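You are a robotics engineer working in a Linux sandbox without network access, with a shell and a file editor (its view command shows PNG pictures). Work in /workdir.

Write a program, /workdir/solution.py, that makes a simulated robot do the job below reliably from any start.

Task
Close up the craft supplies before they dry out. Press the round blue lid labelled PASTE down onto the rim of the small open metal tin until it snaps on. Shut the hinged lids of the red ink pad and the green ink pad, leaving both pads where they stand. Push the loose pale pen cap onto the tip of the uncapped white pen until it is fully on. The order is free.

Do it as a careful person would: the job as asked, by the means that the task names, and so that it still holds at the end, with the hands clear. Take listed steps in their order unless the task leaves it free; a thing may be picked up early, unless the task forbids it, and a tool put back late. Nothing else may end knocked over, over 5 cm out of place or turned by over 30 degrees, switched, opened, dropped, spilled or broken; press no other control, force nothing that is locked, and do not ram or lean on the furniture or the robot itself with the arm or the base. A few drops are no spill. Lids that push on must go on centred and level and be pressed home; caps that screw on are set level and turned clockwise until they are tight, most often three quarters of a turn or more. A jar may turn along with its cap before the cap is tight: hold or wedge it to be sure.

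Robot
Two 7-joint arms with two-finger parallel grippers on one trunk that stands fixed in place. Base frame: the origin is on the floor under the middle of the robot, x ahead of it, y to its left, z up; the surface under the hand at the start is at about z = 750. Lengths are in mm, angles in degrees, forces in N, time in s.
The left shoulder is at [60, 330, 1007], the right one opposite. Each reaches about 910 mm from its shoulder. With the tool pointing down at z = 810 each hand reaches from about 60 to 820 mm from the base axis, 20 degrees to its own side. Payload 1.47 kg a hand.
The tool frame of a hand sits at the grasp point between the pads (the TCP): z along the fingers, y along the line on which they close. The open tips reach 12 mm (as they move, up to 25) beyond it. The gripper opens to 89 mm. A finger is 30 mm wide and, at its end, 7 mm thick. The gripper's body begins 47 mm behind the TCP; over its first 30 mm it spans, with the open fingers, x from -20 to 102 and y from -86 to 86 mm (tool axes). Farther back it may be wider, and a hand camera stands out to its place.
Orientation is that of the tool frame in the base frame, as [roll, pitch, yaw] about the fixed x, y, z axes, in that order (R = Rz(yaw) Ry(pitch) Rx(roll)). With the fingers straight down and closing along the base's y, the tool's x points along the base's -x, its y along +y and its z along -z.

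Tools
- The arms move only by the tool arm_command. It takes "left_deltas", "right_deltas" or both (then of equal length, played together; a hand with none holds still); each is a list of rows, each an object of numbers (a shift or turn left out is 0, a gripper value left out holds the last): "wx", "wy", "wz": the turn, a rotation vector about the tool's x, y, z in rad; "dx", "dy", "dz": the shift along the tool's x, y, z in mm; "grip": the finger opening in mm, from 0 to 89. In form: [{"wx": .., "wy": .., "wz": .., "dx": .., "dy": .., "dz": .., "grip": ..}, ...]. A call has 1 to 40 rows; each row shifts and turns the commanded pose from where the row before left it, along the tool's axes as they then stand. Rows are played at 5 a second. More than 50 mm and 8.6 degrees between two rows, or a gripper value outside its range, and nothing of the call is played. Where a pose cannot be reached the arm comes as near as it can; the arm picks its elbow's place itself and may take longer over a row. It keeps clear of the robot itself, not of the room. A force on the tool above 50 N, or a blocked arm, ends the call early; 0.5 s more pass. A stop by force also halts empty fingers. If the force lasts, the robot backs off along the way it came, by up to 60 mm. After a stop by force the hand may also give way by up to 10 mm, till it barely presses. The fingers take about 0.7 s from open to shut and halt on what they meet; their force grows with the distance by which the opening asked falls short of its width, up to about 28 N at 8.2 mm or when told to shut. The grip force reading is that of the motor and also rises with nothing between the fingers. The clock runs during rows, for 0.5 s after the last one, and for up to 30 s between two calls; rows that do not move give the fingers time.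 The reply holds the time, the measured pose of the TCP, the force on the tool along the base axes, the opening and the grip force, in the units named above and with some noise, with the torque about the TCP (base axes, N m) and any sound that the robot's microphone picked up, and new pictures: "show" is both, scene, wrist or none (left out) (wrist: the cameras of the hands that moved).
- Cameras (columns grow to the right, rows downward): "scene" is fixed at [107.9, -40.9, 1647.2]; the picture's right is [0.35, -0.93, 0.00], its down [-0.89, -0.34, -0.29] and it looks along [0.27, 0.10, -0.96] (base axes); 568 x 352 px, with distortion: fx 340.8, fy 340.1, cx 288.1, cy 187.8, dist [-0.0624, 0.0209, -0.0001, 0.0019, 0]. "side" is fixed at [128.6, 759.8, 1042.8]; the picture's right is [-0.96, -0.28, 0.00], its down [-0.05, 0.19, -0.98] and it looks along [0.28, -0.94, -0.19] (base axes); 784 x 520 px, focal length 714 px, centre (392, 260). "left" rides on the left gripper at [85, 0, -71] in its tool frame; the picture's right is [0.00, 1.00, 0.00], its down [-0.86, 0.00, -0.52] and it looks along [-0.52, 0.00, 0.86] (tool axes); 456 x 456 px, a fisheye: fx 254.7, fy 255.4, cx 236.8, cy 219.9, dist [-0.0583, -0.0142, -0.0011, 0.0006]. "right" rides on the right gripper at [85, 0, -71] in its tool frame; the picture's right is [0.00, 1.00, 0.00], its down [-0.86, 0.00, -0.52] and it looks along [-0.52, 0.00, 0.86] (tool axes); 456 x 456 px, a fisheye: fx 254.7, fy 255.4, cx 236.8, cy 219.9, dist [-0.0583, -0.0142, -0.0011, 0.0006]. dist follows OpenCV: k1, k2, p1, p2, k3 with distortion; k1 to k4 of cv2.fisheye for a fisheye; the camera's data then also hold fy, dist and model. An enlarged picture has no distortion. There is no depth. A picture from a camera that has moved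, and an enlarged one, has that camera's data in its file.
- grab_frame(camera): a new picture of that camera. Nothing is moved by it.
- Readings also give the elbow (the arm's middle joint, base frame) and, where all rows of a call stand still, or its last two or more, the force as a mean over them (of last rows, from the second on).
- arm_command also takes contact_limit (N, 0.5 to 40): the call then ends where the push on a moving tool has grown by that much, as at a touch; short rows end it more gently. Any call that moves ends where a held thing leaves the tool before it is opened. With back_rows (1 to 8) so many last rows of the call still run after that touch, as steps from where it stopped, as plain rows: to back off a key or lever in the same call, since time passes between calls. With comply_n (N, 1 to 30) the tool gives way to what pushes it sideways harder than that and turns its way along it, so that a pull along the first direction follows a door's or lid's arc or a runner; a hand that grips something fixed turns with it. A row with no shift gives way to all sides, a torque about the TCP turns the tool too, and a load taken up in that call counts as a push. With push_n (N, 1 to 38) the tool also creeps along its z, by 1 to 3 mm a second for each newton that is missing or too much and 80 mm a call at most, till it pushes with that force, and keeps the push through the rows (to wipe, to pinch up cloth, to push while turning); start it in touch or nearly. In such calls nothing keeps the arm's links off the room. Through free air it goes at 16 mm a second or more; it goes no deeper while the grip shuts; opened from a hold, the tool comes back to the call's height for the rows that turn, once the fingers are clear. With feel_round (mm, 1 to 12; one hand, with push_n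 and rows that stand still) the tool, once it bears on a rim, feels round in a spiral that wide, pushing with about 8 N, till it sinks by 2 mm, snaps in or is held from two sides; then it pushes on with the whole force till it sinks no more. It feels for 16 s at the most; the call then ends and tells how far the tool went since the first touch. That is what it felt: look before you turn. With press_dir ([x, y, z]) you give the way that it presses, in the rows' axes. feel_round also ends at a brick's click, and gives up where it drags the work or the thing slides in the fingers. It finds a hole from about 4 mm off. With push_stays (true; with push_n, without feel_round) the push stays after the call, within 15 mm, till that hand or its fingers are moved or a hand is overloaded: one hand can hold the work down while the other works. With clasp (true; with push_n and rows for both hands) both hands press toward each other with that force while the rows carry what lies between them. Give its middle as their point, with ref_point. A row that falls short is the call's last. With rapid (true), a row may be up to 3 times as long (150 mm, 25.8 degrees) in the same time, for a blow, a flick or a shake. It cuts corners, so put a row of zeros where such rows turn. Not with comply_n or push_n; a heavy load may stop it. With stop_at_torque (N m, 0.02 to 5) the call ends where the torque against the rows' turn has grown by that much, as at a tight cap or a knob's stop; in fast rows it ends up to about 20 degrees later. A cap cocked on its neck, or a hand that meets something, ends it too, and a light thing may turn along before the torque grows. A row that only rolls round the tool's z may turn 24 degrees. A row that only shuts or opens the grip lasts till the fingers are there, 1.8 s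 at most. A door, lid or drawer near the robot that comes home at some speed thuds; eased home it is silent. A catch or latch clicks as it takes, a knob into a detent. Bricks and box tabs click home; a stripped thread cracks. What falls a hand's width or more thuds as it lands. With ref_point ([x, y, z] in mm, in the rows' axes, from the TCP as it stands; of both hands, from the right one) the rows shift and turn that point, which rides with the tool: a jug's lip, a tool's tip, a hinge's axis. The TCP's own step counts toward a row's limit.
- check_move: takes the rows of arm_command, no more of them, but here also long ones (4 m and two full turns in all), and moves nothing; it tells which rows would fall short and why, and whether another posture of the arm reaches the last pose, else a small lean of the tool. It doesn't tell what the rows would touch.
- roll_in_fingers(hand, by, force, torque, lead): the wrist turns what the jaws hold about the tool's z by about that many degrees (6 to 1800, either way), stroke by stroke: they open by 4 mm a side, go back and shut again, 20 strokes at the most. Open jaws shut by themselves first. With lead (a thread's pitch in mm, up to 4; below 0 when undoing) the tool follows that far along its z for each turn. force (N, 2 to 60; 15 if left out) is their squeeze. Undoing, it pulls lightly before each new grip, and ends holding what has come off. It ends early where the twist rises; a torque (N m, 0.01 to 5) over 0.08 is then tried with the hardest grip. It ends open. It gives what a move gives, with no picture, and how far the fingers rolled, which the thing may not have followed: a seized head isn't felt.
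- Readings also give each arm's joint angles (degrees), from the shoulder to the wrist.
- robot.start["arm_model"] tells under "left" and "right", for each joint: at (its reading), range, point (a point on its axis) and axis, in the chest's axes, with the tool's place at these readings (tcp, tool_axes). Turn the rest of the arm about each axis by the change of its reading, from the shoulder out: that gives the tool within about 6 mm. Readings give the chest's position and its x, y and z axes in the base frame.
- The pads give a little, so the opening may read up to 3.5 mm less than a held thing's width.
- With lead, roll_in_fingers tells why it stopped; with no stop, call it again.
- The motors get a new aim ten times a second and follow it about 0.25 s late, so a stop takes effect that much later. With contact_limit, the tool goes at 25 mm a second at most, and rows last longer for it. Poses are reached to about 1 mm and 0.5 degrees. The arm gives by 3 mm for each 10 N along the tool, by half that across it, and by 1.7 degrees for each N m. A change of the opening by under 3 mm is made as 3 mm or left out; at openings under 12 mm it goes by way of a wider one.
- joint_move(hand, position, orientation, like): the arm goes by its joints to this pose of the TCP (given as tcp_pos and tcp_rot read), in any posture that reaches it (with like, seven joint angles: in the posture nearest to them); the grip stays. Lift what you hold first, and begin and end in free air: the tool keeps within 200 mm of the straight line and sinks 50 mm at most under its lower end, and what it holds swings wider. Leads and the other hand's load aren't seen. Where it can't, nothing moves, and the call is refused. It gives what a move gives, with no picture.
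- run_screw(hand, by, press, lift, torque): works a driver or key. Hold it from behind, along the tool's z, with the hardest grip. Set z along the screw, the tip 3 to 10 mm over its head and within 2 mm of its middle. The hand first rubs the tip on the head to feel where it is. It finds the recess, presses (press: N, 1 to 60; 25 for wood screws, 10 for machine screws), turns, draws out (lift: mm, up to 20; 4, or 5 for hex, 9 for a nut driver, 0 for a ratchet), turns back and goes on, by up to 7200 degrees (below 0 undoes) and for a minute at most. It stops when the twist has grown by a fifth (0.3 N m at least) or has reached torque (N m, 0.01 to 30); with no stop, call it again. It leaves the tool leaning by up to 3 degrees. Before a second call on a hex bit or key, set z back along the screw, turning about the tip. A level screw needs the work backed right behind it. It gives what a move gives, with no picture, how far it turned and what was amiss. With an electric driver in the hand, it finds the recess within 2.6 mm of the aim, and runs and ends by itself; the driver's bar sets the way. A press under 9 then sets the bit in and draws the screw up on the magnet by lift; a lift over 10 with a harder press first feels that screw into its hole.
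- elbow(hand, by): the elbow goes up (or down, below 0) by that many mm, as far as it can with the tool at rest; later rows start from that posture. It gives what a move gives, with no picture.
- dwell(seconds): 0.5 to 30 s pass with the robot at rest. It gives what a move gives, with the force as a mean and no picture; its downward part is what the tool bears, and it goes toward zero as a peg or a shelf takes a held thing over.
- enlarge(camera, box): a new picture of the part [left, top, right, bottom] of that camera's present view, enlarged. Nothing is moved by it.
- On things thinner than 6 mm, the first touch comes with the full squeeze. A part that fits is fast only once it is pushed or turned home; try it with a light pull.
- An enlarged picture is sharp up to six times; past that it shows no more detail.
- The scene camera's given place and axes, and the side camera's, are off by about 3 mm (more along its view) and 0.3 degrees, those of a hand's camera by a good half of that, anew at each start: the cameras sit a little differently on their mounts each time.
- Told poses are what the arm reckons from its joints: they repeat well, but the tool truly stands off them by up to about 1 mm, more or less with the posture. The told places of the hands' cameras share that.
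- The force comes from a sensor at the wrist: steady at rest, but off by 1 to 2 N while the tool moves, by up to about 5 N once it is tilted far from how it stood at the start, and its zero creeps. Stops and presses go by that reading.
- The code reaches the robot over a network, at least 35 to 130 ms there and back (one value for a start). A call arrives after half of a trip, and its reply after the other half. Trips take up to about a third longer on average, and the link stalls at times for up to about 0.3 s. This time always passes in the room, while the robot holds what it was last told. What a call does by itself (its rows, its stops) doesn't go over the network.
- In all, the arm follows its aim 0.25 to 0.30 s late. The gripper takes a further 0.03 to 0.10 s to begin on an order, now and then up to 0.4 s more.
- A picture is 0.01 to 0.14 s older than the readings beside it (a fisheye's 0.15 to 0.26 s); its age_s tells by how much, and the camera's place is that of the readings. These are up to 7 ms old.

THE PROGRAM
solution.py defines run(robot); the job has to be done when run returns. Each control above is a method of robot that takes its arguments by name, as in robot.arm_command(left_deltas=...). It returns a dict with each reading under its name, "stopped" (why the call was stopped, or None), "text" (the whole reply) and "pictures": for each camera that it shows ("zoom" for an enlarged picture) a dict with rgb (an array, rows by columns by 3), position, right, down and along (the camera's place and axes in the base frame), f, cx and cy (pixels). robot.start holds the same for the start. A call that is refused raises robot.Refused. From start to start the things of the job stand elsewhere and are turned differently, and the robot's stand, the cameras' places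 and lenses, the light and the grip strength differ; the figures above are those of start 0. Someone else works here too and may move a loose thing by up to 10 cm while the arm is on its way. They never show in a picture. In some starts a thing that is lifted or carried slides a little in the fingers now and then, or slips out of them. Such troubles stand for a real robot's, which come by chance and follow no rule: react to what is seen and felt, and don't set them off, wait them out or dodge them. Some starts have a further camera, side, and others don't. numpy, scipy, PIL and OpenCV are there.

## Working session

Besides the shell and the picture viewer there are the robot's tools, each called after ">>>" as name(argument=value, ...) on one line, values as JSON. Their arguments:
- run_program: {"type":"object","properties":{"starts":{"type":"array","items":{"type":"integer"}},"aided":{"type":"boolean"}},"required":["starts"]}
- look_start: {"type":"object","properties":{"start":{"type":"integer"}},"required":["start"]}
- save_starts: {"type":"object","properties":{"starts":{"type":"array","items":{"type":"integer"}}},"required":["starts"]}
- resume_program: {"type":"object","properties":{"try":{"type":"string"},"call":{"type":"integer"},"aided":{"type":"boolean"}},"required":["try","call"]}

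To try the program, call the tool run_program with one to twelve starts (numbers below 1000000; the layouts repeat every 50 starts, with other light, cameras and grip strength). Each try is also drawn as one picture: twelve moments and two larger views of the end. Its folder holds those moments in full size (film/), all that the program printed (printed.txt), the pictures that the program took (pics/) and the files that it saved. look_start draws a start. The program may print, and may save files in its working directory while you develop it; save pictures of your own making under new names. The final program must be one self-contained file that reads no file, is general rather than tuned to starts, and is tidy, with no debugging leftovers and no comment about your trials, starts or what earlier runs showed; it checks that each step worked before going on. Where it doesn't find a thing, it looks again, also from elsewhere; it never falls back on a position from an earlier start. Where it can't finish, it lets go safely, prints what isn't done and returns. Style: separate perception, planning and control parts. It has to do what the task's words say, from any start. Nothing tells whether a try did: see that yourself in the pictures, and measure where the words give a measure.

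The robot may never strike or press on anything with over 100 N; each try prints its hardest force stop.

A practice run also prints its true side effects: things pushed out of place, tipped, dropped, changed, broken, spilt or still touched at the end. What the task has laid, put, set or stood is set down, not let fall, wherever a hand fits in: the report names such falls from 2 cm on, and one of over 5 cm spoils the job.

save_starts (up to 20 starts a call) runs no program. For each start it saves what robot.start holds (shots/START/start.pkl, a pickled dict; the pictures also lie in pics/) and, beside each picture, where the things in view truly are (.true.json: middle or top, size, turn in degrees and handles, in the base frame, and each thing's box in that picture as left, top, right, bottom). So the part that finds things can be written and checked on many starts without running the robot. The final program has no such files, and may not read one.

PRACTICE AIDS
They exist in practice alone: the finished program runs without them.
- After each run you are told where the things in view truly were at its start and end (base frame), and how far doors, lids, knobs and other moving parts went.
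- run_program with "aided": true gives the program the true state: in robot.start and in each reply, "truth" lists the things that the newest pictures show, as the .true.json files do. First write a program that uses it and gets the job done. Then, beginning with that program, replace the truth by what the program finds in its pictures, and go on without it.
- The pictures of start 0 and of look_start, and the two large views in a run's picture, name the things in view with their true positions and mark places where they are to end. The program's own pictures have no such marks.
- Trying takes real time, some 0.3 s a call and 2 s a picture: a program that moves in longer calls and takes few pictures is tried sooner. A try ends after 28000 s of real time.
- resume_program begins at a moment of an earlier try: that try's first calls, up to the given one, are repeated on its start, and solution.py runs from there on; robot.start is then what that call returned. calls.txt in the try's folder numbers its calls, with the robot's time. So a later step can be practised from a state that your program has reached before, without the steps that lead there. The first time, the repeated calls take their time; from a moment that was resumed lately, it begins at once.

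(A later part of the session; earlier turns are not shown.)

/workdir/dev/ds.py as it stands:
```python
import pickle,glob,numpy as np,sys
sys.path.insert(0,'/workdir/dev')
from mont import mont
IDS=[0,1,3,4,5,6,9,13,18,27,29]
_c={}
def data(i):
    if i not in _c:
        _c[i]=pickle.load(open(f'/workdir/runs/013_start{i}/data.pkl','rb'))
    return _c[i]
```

View /workdir/runs/030_start18/film.png

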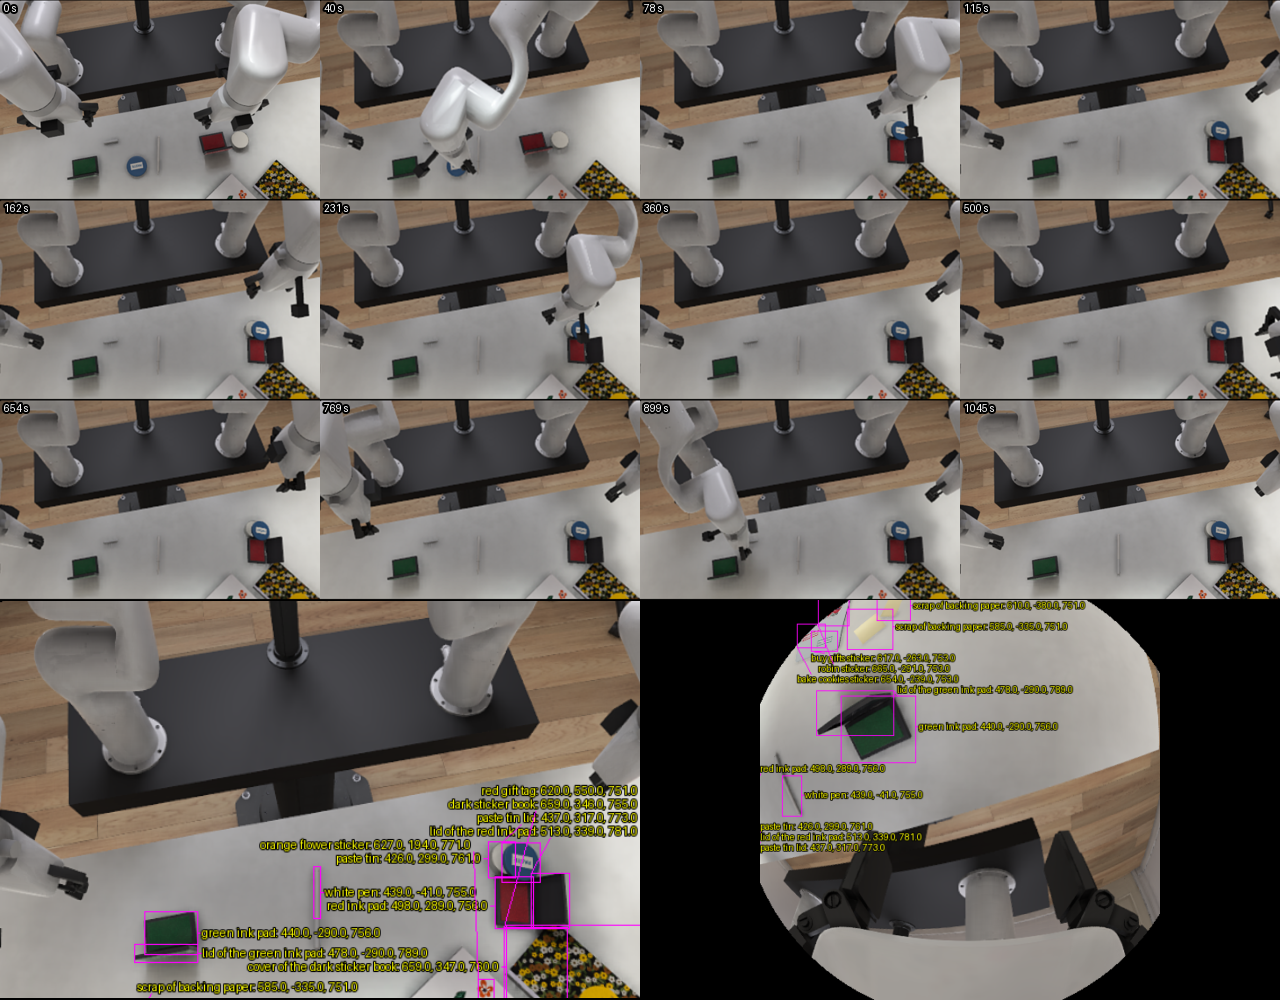

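View /workdir/runs/030_start13/film.png

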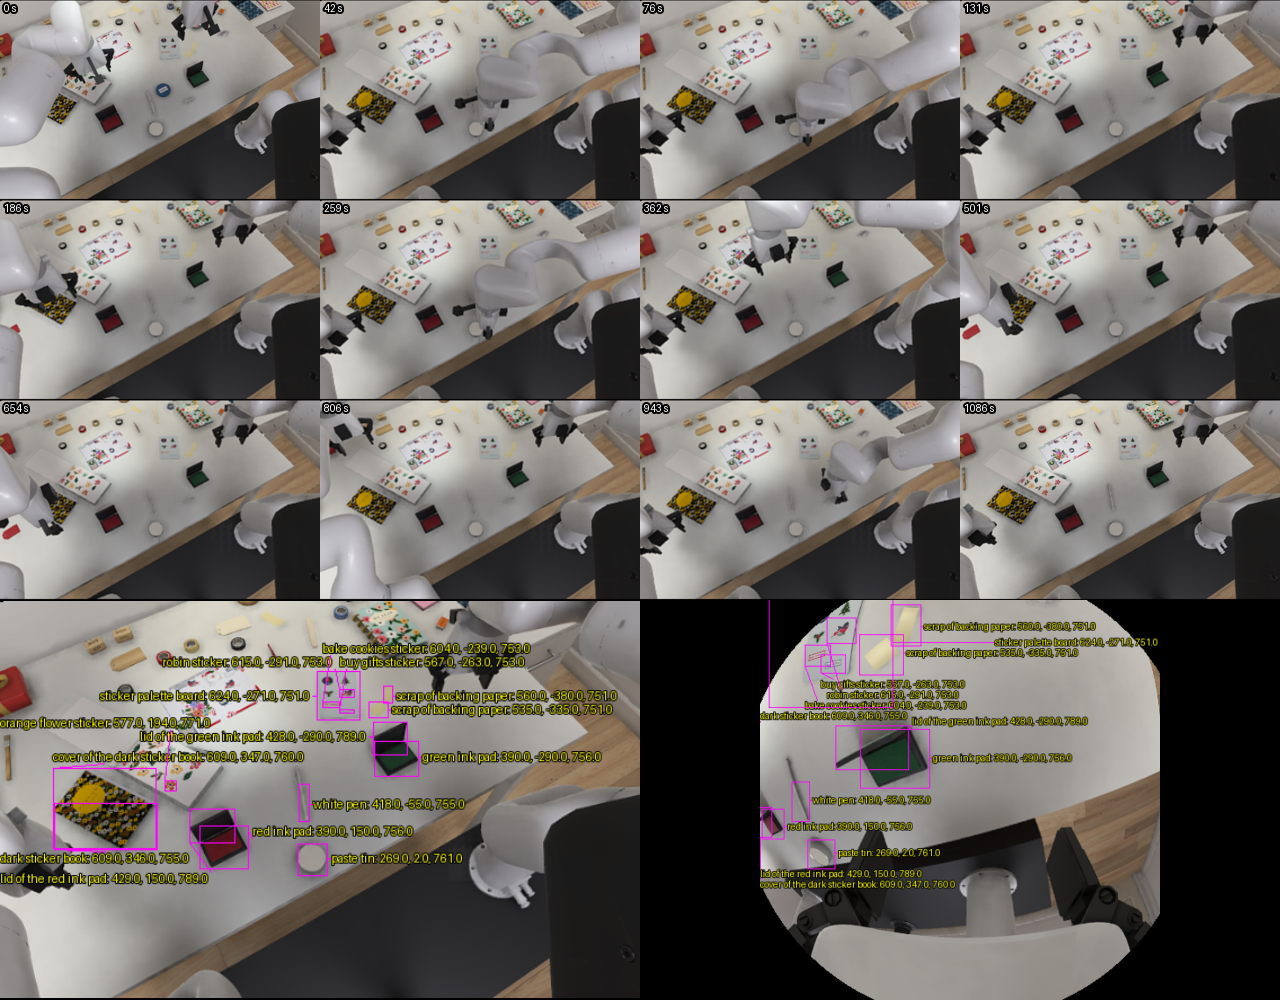

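```bash
cd /workdir && grep -n -A22 'dropped lid' runs/030_start13/log.txt | cut -c1-300; echo; grep -B3 -A8 'dropped lid' runs/030_start5/log.txt | cut -c1-300; echo; grep -B8 -A3 'While tin' runs/030_start10/log.txt | cut -c1-250
```

```text
39:END dropped lid at 40.0 [-0.95 -0.31  0.  ]
40-#39 70s R rise<drop<put_lid_on<close_tin     [231.3, -9.0, 819.9] y-170.0 F[0.1, -0.3, 0.2] w88.8 
41-While tin: the lid isn't in the fingers.
42-#40 71s R rise<lift_clear<let_go             [231.3, -8.9, 849.7] y-170.1 F[0.3, 0.2, 0.1] w88.8 
43-#41 72s R lift_clear<let_go                  [231.6, -9.4, 929.4] y-170.1 F[0.0, -0.3, 0.0] w88.8 
44-#42 74s R swing<travel<look<locate           [223.2, -23.0, 930.0] y-120.0 F[-0.1, -0.3, 0.2] w88.8 q[59, -21, 2, 145, 1, 57, 1] 
45-#43 75s R travel<look<locate<locate_lid      [223.1, -23.1, 856.0] y-120.2 F[0.2, -0.2, 0.0] w88.8 
46-   v044 MEASURE lid [231.0, -9.0, 757.0] -> None  T[233.0, -10.0, 789.0] y-120.0 t0
47-#45 76s R rise<travel<look<guesses           [222.9, -23.0, 860.1] y-120.2 F[0.1, -0.3, 0.1] w88.8 
48-#46 79s R travel<look<guesses<locate         [250.1, 24.1, 1066.1] y-120.2 F[0.5, -0.2, -0.3] w88.8 
49-   LEADS lid []
50-#48 81s R swing<travel<look<survey           [399.0, -250.4, 1059.0] y-179.9 F[-0.1, 0.0, 0.5] w88.8 q[13, -26, 0, 126, 0, 79, 13] 
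51-#50 83s R swing<travel<look<survey           [638.6, -250.0, 1059.2] y-179.9 F[0.4, -0.2, 0.3] w88.8 q[9, 22, -2, 72, 1, 85, 7] 
52-#52 85s R swing<travel<look<survey           [399.5, -0.2, 1059.4] y-180.0 F[0.1, 0.1, -0.1] w88.8 q[32, -1, 12, 103, 0, 78, 44] 
53-#54 88s R swing<travel<park<take             [380.4, -399.1, 959.7] y160.2 F[0.4, 0.1, 0.0] w88.8 q[-12, -28, 0, 144, 0, 63, 8] 
54-#55 92s L swing<travel<look<survey           [561.5, -0.5, 1059.1] y0.1 F[0.2, 0.1, 0.2] w88.8 q[23, 28, 16, 66, -7, 88, -143] 
55-#57 96s L swing<travel<look<survey           [398.4, 250.2, 1058.7] y-180.0 F[0.0, -0.1, 0.1] w88.8 q[11, -26, 2, 126, 1, 79, 12] 
56-#59 98s L swing<travel<look<survey           [638.6, 249.8, 1058.7] y-180.0 F[-0.2, 0.2, 0.0] w88.8 q[8, 22, -1, 72, 0, 85, 8] 
57-   LEADS lid []
58-#61 101s L swing<travel<park<take             [379.7, 400.4, 960.2] y-160.2 F[0.1, -0.2, 0.0] w88.8 q[-12, -28, 0, 144, 0, 63, 8] 
59-#62 103s R swing<travel<look<locate           [222.4, -22.0, 929.5] y-120.0 F[-0.3, 0.2, 0.2] w88.8 q[60, -21, 2, 144, 1, 57, 2] 
60-#63 104s R travel<look<locate<locate_lid      [223.8, -22.3, 856.0] y-120.0 F[0.3, -0.1, 0.0] w88.8 
61-   v064 MEASURE lid [231.0, -9.0, 757.0] -> None  T[233.0, -10.0, 789.0] y-120.0 t0

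#36 64s R carry<put_lid_on<close_tin         [253.3, 142.9, 804.7] y-180.0 F[-0.2, 0.0, -0.2] w67.9 
#37 66s R drop<put_lid_on<close_tin          [240.6, 132.8, 804.7] y-180.0 F[0.0, 0.1, -0.2] w67.9 
#38 67s R grip<drop<put_lid_on<close_tin     [240.7, 132.8, 804.7] y-180.0 F[0.0, 0.0, -0.1] w88.8 heard: thud
END dropped lid at 16.0 [-0.8 -0.6  0. ]
#39 68s R rise<drop<put_lid_on<close_tin     [239.8, 133.4, 820.5] y-180.0 F[-0.3, -0.1, -0.1] w88.8 
While tin: the lid isn't in the fingers.
#40 69s R rise<lift_clear<let_go             [240.2, 133.3, 850.2] y-180.0 F[-0.3, -0.1, -0.3] w88.8 
#41 70s R lift_clear<let_go                  [240.0, 132.8, 930.0] y-180.0 F[-0.1, 0.3, -0.2] w88.8 
#42 72s R travel<look<locate<locate_lid      [224.7, 127.6, 855.4] y-159.8 F[-0.2, 0.2, 0.0] w88.8 
   v043 MEASURE lid [240.0, 133.0, 757.0] -> None  T[240.0, 132.0, 788.0] y-130.0 t0
#44 73s R rise<travel<look<guesses           [224.6, 127.2, 860.2] y-159.8 F[-0.3, 0.1, -0.1] w88.8 
#45 75s R travel<look<guesses<locate         [278.4, 132.8, 1065.8] y-179.9 F[-0.1, 0.2, -0.1] w88.8 

   v023 MEASURE lid [470.0, -70.0, 757.0] -> [470.0, -70.0, 758.9] y0.0 s1.00 o0 ov0 n[0.4, 0.0]  T[470.0, -70.0, 754.0] y-90.0 t0
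#24 42s R travel<grasp<put_lid_on<close_tin  [470.0, -69.5, 800.3] y-139.9 F[0.1, 0.1, -0.1] w88.9 
#25 44s R touch_down<grasp<put_lid_on<close_tin [470.0, -70.0, 769.5] y-140.0 F[0.0, 0.0, 0.2] w88.9 
#26 46s R touch_down<grasp<put_lid_on<close_tin [470.4, -69.8, 762.0] y-139.9 F[0.1, 0.1, 0.3] w88.9 CONTACT
#27 47s R touch_down<grasp<put_lid_on<close_tin [470.4, -69.8, 761.9] y-139.9 F[-0.3, -0.4, 2.6] w88.9 
#28 48s R grasp<put_lid_on<close_tin         [470.2, -69.9, 769.9] y-139.9 F[-0.1, -0.1, -0.2] w88.9 
#29 50s R squeeze<close_on<grasp<put_lid_on  [470.1, -69.9, 771.0] y-139.9 F[-0.1, -0.1, 0.2] w68.0 
#30 52s R rise<carry<put_lid_on<close_tin    [469.6, -69.3, 805.0] y-140.0 F[0.1, -0.1, -0.1] w27.4 stopped in row 5 (right hand): the held thing left the tool; the commanded pose is now the measured one
While tin: the lid isn't in the fingers.
#31 53s R rise<release<let_go                [469.7, -69.7, 819.8] y-140.0 F[0.0, -0.2, -0.1] w0.0 
#32 54s R rise<lift_clear<let_go             [469.2, -69.5, 849.5] y-140.0 F[-0.1, -0.2, -0.2] w0.0 
#33 56s R lift_clear<let_go                  [469.2, -69.6, 930.4] y-140.0 F[-0.1, 0.0, -0.4] w0.0 
--
#44 77s R turn_to<carry<put_lid_on<close_tin [471.3, -69.3, 804.8] y-149.9 F[0.0, -0.1, -0.1] w67.7 
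#45 78s R carry<put_lid_on<close_tin         [524.1, -67.8, 803.9] y-149.8 F[-0.1, -0.1, -0.1] w67.7 
   v046 MEASURE tin [595.0, -27.0, 772.0] -> [595.2, -27.0, 772.0] y0.0 s0.96 o0 ov0 n[0.0, 0.0]  T[595.0, -27.0, 761.0] y-150.0 t0
#47 80s R carry<put_lid_on<close_tin         [595.5, -27.3, 804.6] y-149.8 F[-0.2, -0.1, -0.1] w67.7 
#48 82s R drop<put_lid_on<close_tin          [640.9, -1.5, 804.1] y-149.8 F[-0.1, 0.0, -0.1] w67.7 
#49 83s R grip<drop<put_lid_on<close_tin     [640.9, -1.6, 804.2] y-149.8 F[-0.1, 0.1, 0.2] w88.9 
END dropped lid at 52.0 [0.87 0.49 0.  ]
#50 84s R rise<drop<put_lid_on<close_tin     [641.0, -0.7, 819.5] y-149.8 F[0.1, -0.1, 0.1] w88.9 
While tin: the lid isn't in the fingers.
#51 85s R rise<lift_clear<let_go             [640.9, -1.5, 850.0] y-149.8 F[0.0, -0.1, 0.1] w88.9 
#52 87s R lift_clear<let_go                  [617.7, -15.3, 929.8] y-149.8 F[-0.2, 0.1, -0.2] w88.9 
#53 89s R swing<travel<look<survey           [398.4, -250.7, 1059.0] y179.9 F[0.1, -0.1, 0.0] w88.9 q[13, -26, 0, 127, 0, 79, 13] 
--
#70 114s R travel<grasp_propped_lid<put_lid_on<close_tin [645.4, 0.4, 816.4] y-150.6 F[-0.2, -0.1, -0.3] w88.9 
#71 118s R grasp_propped_lid<put_lid_on<close_tin [646.2, 0.1, 782.2] y-150.6 F[-0.2, -0.1, 0.1] w88.9 
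#72 120s R squeeze<close_on<grasp_propped_lid<put_lid_on [646.2, 0.1, 782.5] y-150.6 F[0.1, -0.2, 0.2] w67.7 
#73 121s R rise<carry<put_lid_on<close_tin    [645.8, 0.1, 805.7] y-150.6 F[-0.1, 0.0, -0.3] w67.7 
#74 124s R carry<put_lid_on<close_tin         [524.3, -67.7, 805.0] y-150.1 F[0.1, 0.1, -0.1] w67.7 
   v075 MEASURE tin [595.0, -27.0, 772.0] -> [595.1, -26.9, 772.0] y0.0 s0.97 o0 ov0 n[0.0, 0.0]  T[595.0, -27.0, 761.0] y-150.0 t0
#76 126s R carry<put_lid_on<close_tin         [595.4, -26.8, 805.3] y-150.1 F[-0.2, -0.1, -0.1] w67.7 
   v077 HELD [595.4, -26.8, 793.5] [594.7, -27.3, 793.4] y0.0 s0.88 o0 ov0 n[17.3, 9.1]  T[594.0, -28.0, 789.0] y-96.0 t20
While tin: the lid has slid in the fingers.
#78 128s R carry<set_down<set_aside<let_go    [535.6, -77.1, 805.4] y-150.1 F[0.2, 0.1, -0.1] w67.7 
#79 129s R touch_down<set_down<set_aside<let_go [535.2, -77.1, 782.0] y-150.1 F[0.1, -0.1, -0.1] w67.7 CONTACT
#80 130s R touch_down<set_down<set_aside<let_go [535.3, -77.0, 781.5] y-150.1 F[0.0, -0.1, 1.0] w67.7 
```

```bash
cd /workdir && for d in runs/030_start13 runs/030_start5 runs/030_start3; do grep -h -E 'carry<put_lid_on|MEASURE tin' $d/log.txt | head -7 | cut -c1-170; echo; done; grep -l 'held thing left' runs/*/log.txt; grep -h -B3 'held thing left' runs/*/log.txt | cut -c1-210
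```

```text
   v021 MEASURE tin [267.0, 2.0, 772.0] -> [268.0, 2.6, 772.0] y0.0 s1.00 o0 ov0 n[0.0, 0.0]  T[269.0, 2.0, 761.0] y146.0 t0
#32 59s R rise<carry<put_lid_on<close_tin    [419.7, -119.5, 804.7] y-140.0 F[0.3, -0.3, -0.2] w68.0 
#33 60s R turn_to<carry<put_lid_on<close_tin [419.6, -119.5, 804.4] y-170.2 F[0.5, -0.3, -0.2] w68.0 
#34 64s R carry<put_lid_on<close_tin         [187.6, -12.0, 804.3] y-170.0 F[0.1, -0.2, -0.2] w68.0 
   v035 MEASURE tin [268.0, 3.0, 772.0] -> [268.8, 2.6, 772.0] y0.0 s0.97 o0 ov0 n[0.0, 0.0]  T[269.0, 2.0, 761.0] y146.0 t0
#36 66s R carry<put_lid_on<close_tin         [269.8, 2.8, 804.8] y-170.1 F[0.2, -0.1, -0.2] w68.0 

   v021 MEASURE tin [252.0, 146.0, 772.0] -> [252.5, 144.3, 772.0] y0.0 s0.98 o0 ov0 n[0.0, 0.0]  T[252.0, 144.0, 761.0] y-153.0 t0
#32 57s R rise<carry<put_lid_on<close_tin    [420.6, -70.3, 805.0] y-140.0 F[-0.2, 0.0, -0.1] w67.9 
#33 58s R turn_to<carry<put_lid_on<close_tin [421.5, -70.2, 804.9] y179.9 F[-0.3, 0.0, -0.2] w67.9 
#34 62s R carry<put_lid_on<close_tin         [171.0, 144.1, 805.1] y-180.0 F[-0.3, 0.2, -0.2] w67.9 
   v035 MEASURE tin [252.0, 144.0, 772.0] -> [252.7, 143.4, 772.0] y0.0 s0.74 o0 ov0 n[0.0, 0.0]  T[252.0, 144.0, 761.0] y-153.0 t0
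#36 64s R carry<put_lid_on<close_tin         [253.3, 142.9, 804.7] y-180.0 F[-0.2, 0.0, -0.2] w67.9 

   v020 MEASURE tin [300.0, 21.0, 772.0] -> [298.9, 20.1, 772.0] y0.0 s1.00 o0 ov0 n[0.0, 0.0]  T[299.0, 20.0, 761.0] y-6.0 t0
#32 58s R rise<carry<put_lid_on<close_tin    [471.1, -69.7, 805.1] y-140.2 F[0.1, 0.1, -0.4] w68.0 
#33 60s R turn_to<carry<put_lid_on<close_tin [470.7, -70.5, 804.4] y-179.8 F[0.0, 0.2, 0.0] w68.0 
#34 64s R carry<put_lid_on<close_tin         [217.8, 19.5, 804.6] y-179.7 F[0.0, 0.0, 0.1] w68.0 
   v035 MEASURE tin [299.0, 20.0, 772.0] -> [300.0, 20.5, 772.0] y0.0 s0.96 o0 ov0 n[0.0, 0.0]  T[299.0, 20.0, 761.0] y-6.0 t0
#36 66s R carry<put_lid_on<close_tin         [300.7, 20.0, 805.1] y179.9 F[0.0, 0.0, -0.1] w68.0 
#49 92s L rise<carry<put_lid_on<close_tin    [341.7, 7.5, 805.1] y159.7 F[0.3, -0.2, 0.2] w68.4 

runs/025_start6/log.txt
runs/026_start17/log.txt
runs/030_start10/log.txt
#129 197s R grip<close_on<grasp<bring_cap      [370.6, -203.4, 778.0] y90.0 F[-0.4, -0.7, 2.8] w10.0 
#130 198s R rise<carry<bring_cap<cap_pen       [370.1, -203.9, 793.5] y90.0 F[0.1, 0.2, 0.2] w9.5 
#131 200s R turn_to<carry<bring_cap<cap_pen    [370.5, -203.6, 793.4] y168.7 F[0.3, 0.3, 0.2] w9.5 
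#132 202s R carry<bring_cap<cap_pen            [480.5, -117.6, 793.6] y168.6 F[-0.3, -0.1, 0.4] w0.0 stopped in row 8 (right hand): the held thing left the tool; the commanded pose is now the measured one
--
#77 138s L grip<close_on<grasp<scramble       [395.3, 7.8, 776.0] y168.3 F[0.1, -0.1, -0.3] w8.8 
#78 140s L rise<carry<set_down<scramble       [394.6, 8.2, 810.2] y168.3 F[0.2, -0.2, -0.5] w8.8 
#79 141s L turn_to<carry<set_down<scramble    [394.3, 7.8, 809.9] y-167.0 F[0.3, -0.2, -0.5] w8.8 
#80 142s L carry<set_down<scramble            [341.9, 19.8, 810.3] y-167.0 F[-0.1, -0.1, -0.1] w0.0 stopped in row 4 (left hand): the held thing left the tool; the commanded pose is now the measured one
--
#355 548s L grasp<bring_cap<cap_pen            [370.4, -136.3, 776.1] y96.9 F[0.4, -0.3, 0.3] w22.1 
#356 549s L grip<close_on<grasp<bring_cap      [370.3, -136.3, 776.5] y96.9 F[-0.2, 0.5, 1.8] w9.6 
#357 551s L rise<carry<bring_cap<cap_pen       [370.2, -136.2, 793.6] y96.9 F[0.4, -0.3, 0.1] w9.6 
#358 552s L turn_to<carry<bring_cap<cap_pen    [370.2, -136.9, 793.7] y136.5 F[0.2, -0.4, 0.1] w0.0 stopped in row 4 (left hand): the held thing left the tool; the commanded pose is now the measured one
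--
#436 678s L touch_down<grasp<bring_cap<cap_pen [348.9, -145.1, 775.1] y109.2 F[0.2, 0.2, 2.8] w21.6 
#437 679s L grasp<bring_cap<cap_pen            [348.9, -145.0, 776.0] y109.2 F[0.6, -0.6, 0.2] w21.6 
#438 680s L grip<close_on<grasp<bring_cap      [348.9, -145.5, 777.1] y109.2 F[0.3, -1.0, 2.4] w9.6 
#439 681s L rise<carry<bring_cap<cap_pen       [349.2, -145.3, 793.3] y109.2 F[0.5, -0.6, 0.1] w0.0 stopped in row 3 (left hand): the held thing left the tool; the commanded pose is now the measured one
--
#27 47s R touch_down<grasp<put_lid_on<close_tin [470.4, -69.8, 761.9] y-139.9 F[-0.3, -0.4, 2.6] w88.9 
#28 48s R grasp<put_lid_on<close_tin         [470.2, -69.9, 769.9] y-139.9 F[-0.1, -0.1, -0.2] w88.9 
#29 50s R squeeze<close_on<grasp<put_lid_on  [470.1, -69.9, 771.0] y-139.9 F[-0.1, -0.1, 0.2] w68.0 
#30 52s R rise<carry<put_lid_on<close_tin    [469.6, -69.3, 805.0] y-140.0 F[0.1, -0.1, -0.1] w27.4 stopped in row 5 (right hand): the held thing left the tool; the commanded pose is now the measured one
```

```bash
cd /workdir && cat dev/h.py dev/capviews.py; ls shots | tr '\n' ' '; ls runs/025_start2 | head -50 | tr '\n' ' '
```

```text
import sys,time; sys.path.insert(0,'/workdir/dev')
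from ds import *
import glob
for f in sorted(glob.glob('/workdir/src/[a-c]_*.py')): exec(compile(open(f).read(),f,'exec'))
np.set_printoptions(precision=2,suppress=True,linewidth=200)
_m={}
def mount(i,h):
    if (i,h) not in _m:
        z=data(i)[1]['fingers_'+h]; _m[i,h]=fit_camera_mount(View(z,np.zeros(3),np.eye(3),CAMERA_MOUNT,z['w']),z['w'])
    return _m[i,h]
def view(i,tag):
    z=data(i)[1][tag]; return View(z,*z['tcp'],mount(i,z['hand']),z['w'])
exec(open('/workdir/dev/tab.py').read())
def truth(i):
    _,tin,off=[v for v in TAB.values() if v[0]==i][0]; o=np.array(off+[0.])
    return {'tin':np.array(tin+[772.]),'lid':o+[470,-70,759],'pen':o+[446,7.3,754.5],'cap':o+[371,-145,755],'red pad':o+[440,200,763],'green pad':o+[440,-240,763]}
import re,pickle,glob,os
def cap_views(pattern='runs/028_start*'):
    out=[]
    for d in sorted(glob.glob('/workdir/'+pattern)):
        L=open(d+'/log.txt').read().split('\n')
        for i,l in enumerate(L):
            m=re.match(r'\s+CAPVIEW (v\d+) \[(.*)\] ([-\d.]+) (\d+)',l)
            if m:
                t=re.search(r'T\[(.*)\] y([-\d.]+)',L[i-1]); T=np.array(eval('['+t.group(1)+']')); ty=float(t.group(2))+90
                yaw=float(m.group(3)); ty=wrap(ty+180*(abs(wrap(ty-yaw))>90))
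                out.append((d+'/'+m.group(1)+'.pkl',at_height(T,755),ty,int(m.group(4))))
    return out
def load(f): return View(*pickle.load(open(f,'rb')))
def job_cap_views():
    out=[]
    for d in sorted(glob.glob('/workdir/runs/02[2-7]_start*')):
        if not os.path.exists(d+'/log.txt'): continue
        for l in open(d+'/log.txt'):
            m=re.match(r'\s+(v\d+) MEASURE cap .* -> \[(.*?)\] y([-\d.]+) .*T\[(.*)\] y([-\d.]+)',l)
            if not m: continue
            T=np.array(eval('['+m.group(4)+']')); c=np.array(eval('['+m.group(2)+']'))
            if gap(T,c)>10: continue
            ty=float(m.group(5))+90; ref=109 if '026_start17' in d else 170 if abs(float(m.group(3))-170)<5 else 90
            ty=wrap(ty+180*(abs(wrap(ty-ref))>90)); f=d+'/'+m.group(1)+'.pkl'; v=load(f)
            cs=heading(ty)@at_height(T-v.origin,0)/gap(T,v.origin)
            if abs(cs)>0.9: out.append((f,at_height(T,755),ty,0 if cs>0 else 180))
    return out
0 1 10 11 12 13 14 15 16 17 18 19 2 20 21 22 23 24 25 26 27 28 29 3 30 31 32 33 34 35 36 37 38 39 4 5 6 7 8 9 calls.txt film film.png log.txt pics printed.txt solution.py v003.pkl v004.pkl v006.pkl v007.pkl v009.pkl v012.pkl v013.pkl v015.pkl v017.pkl v020.pkl v038.pkl v041.pkl v059.pkl v063.pkl v067.pkl v077.pkl v079.pkl v081.pkl v090.pkl v112.pkl v117.pkl v122.pkl v126.pkl v144.pkl v186.pkl 
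```

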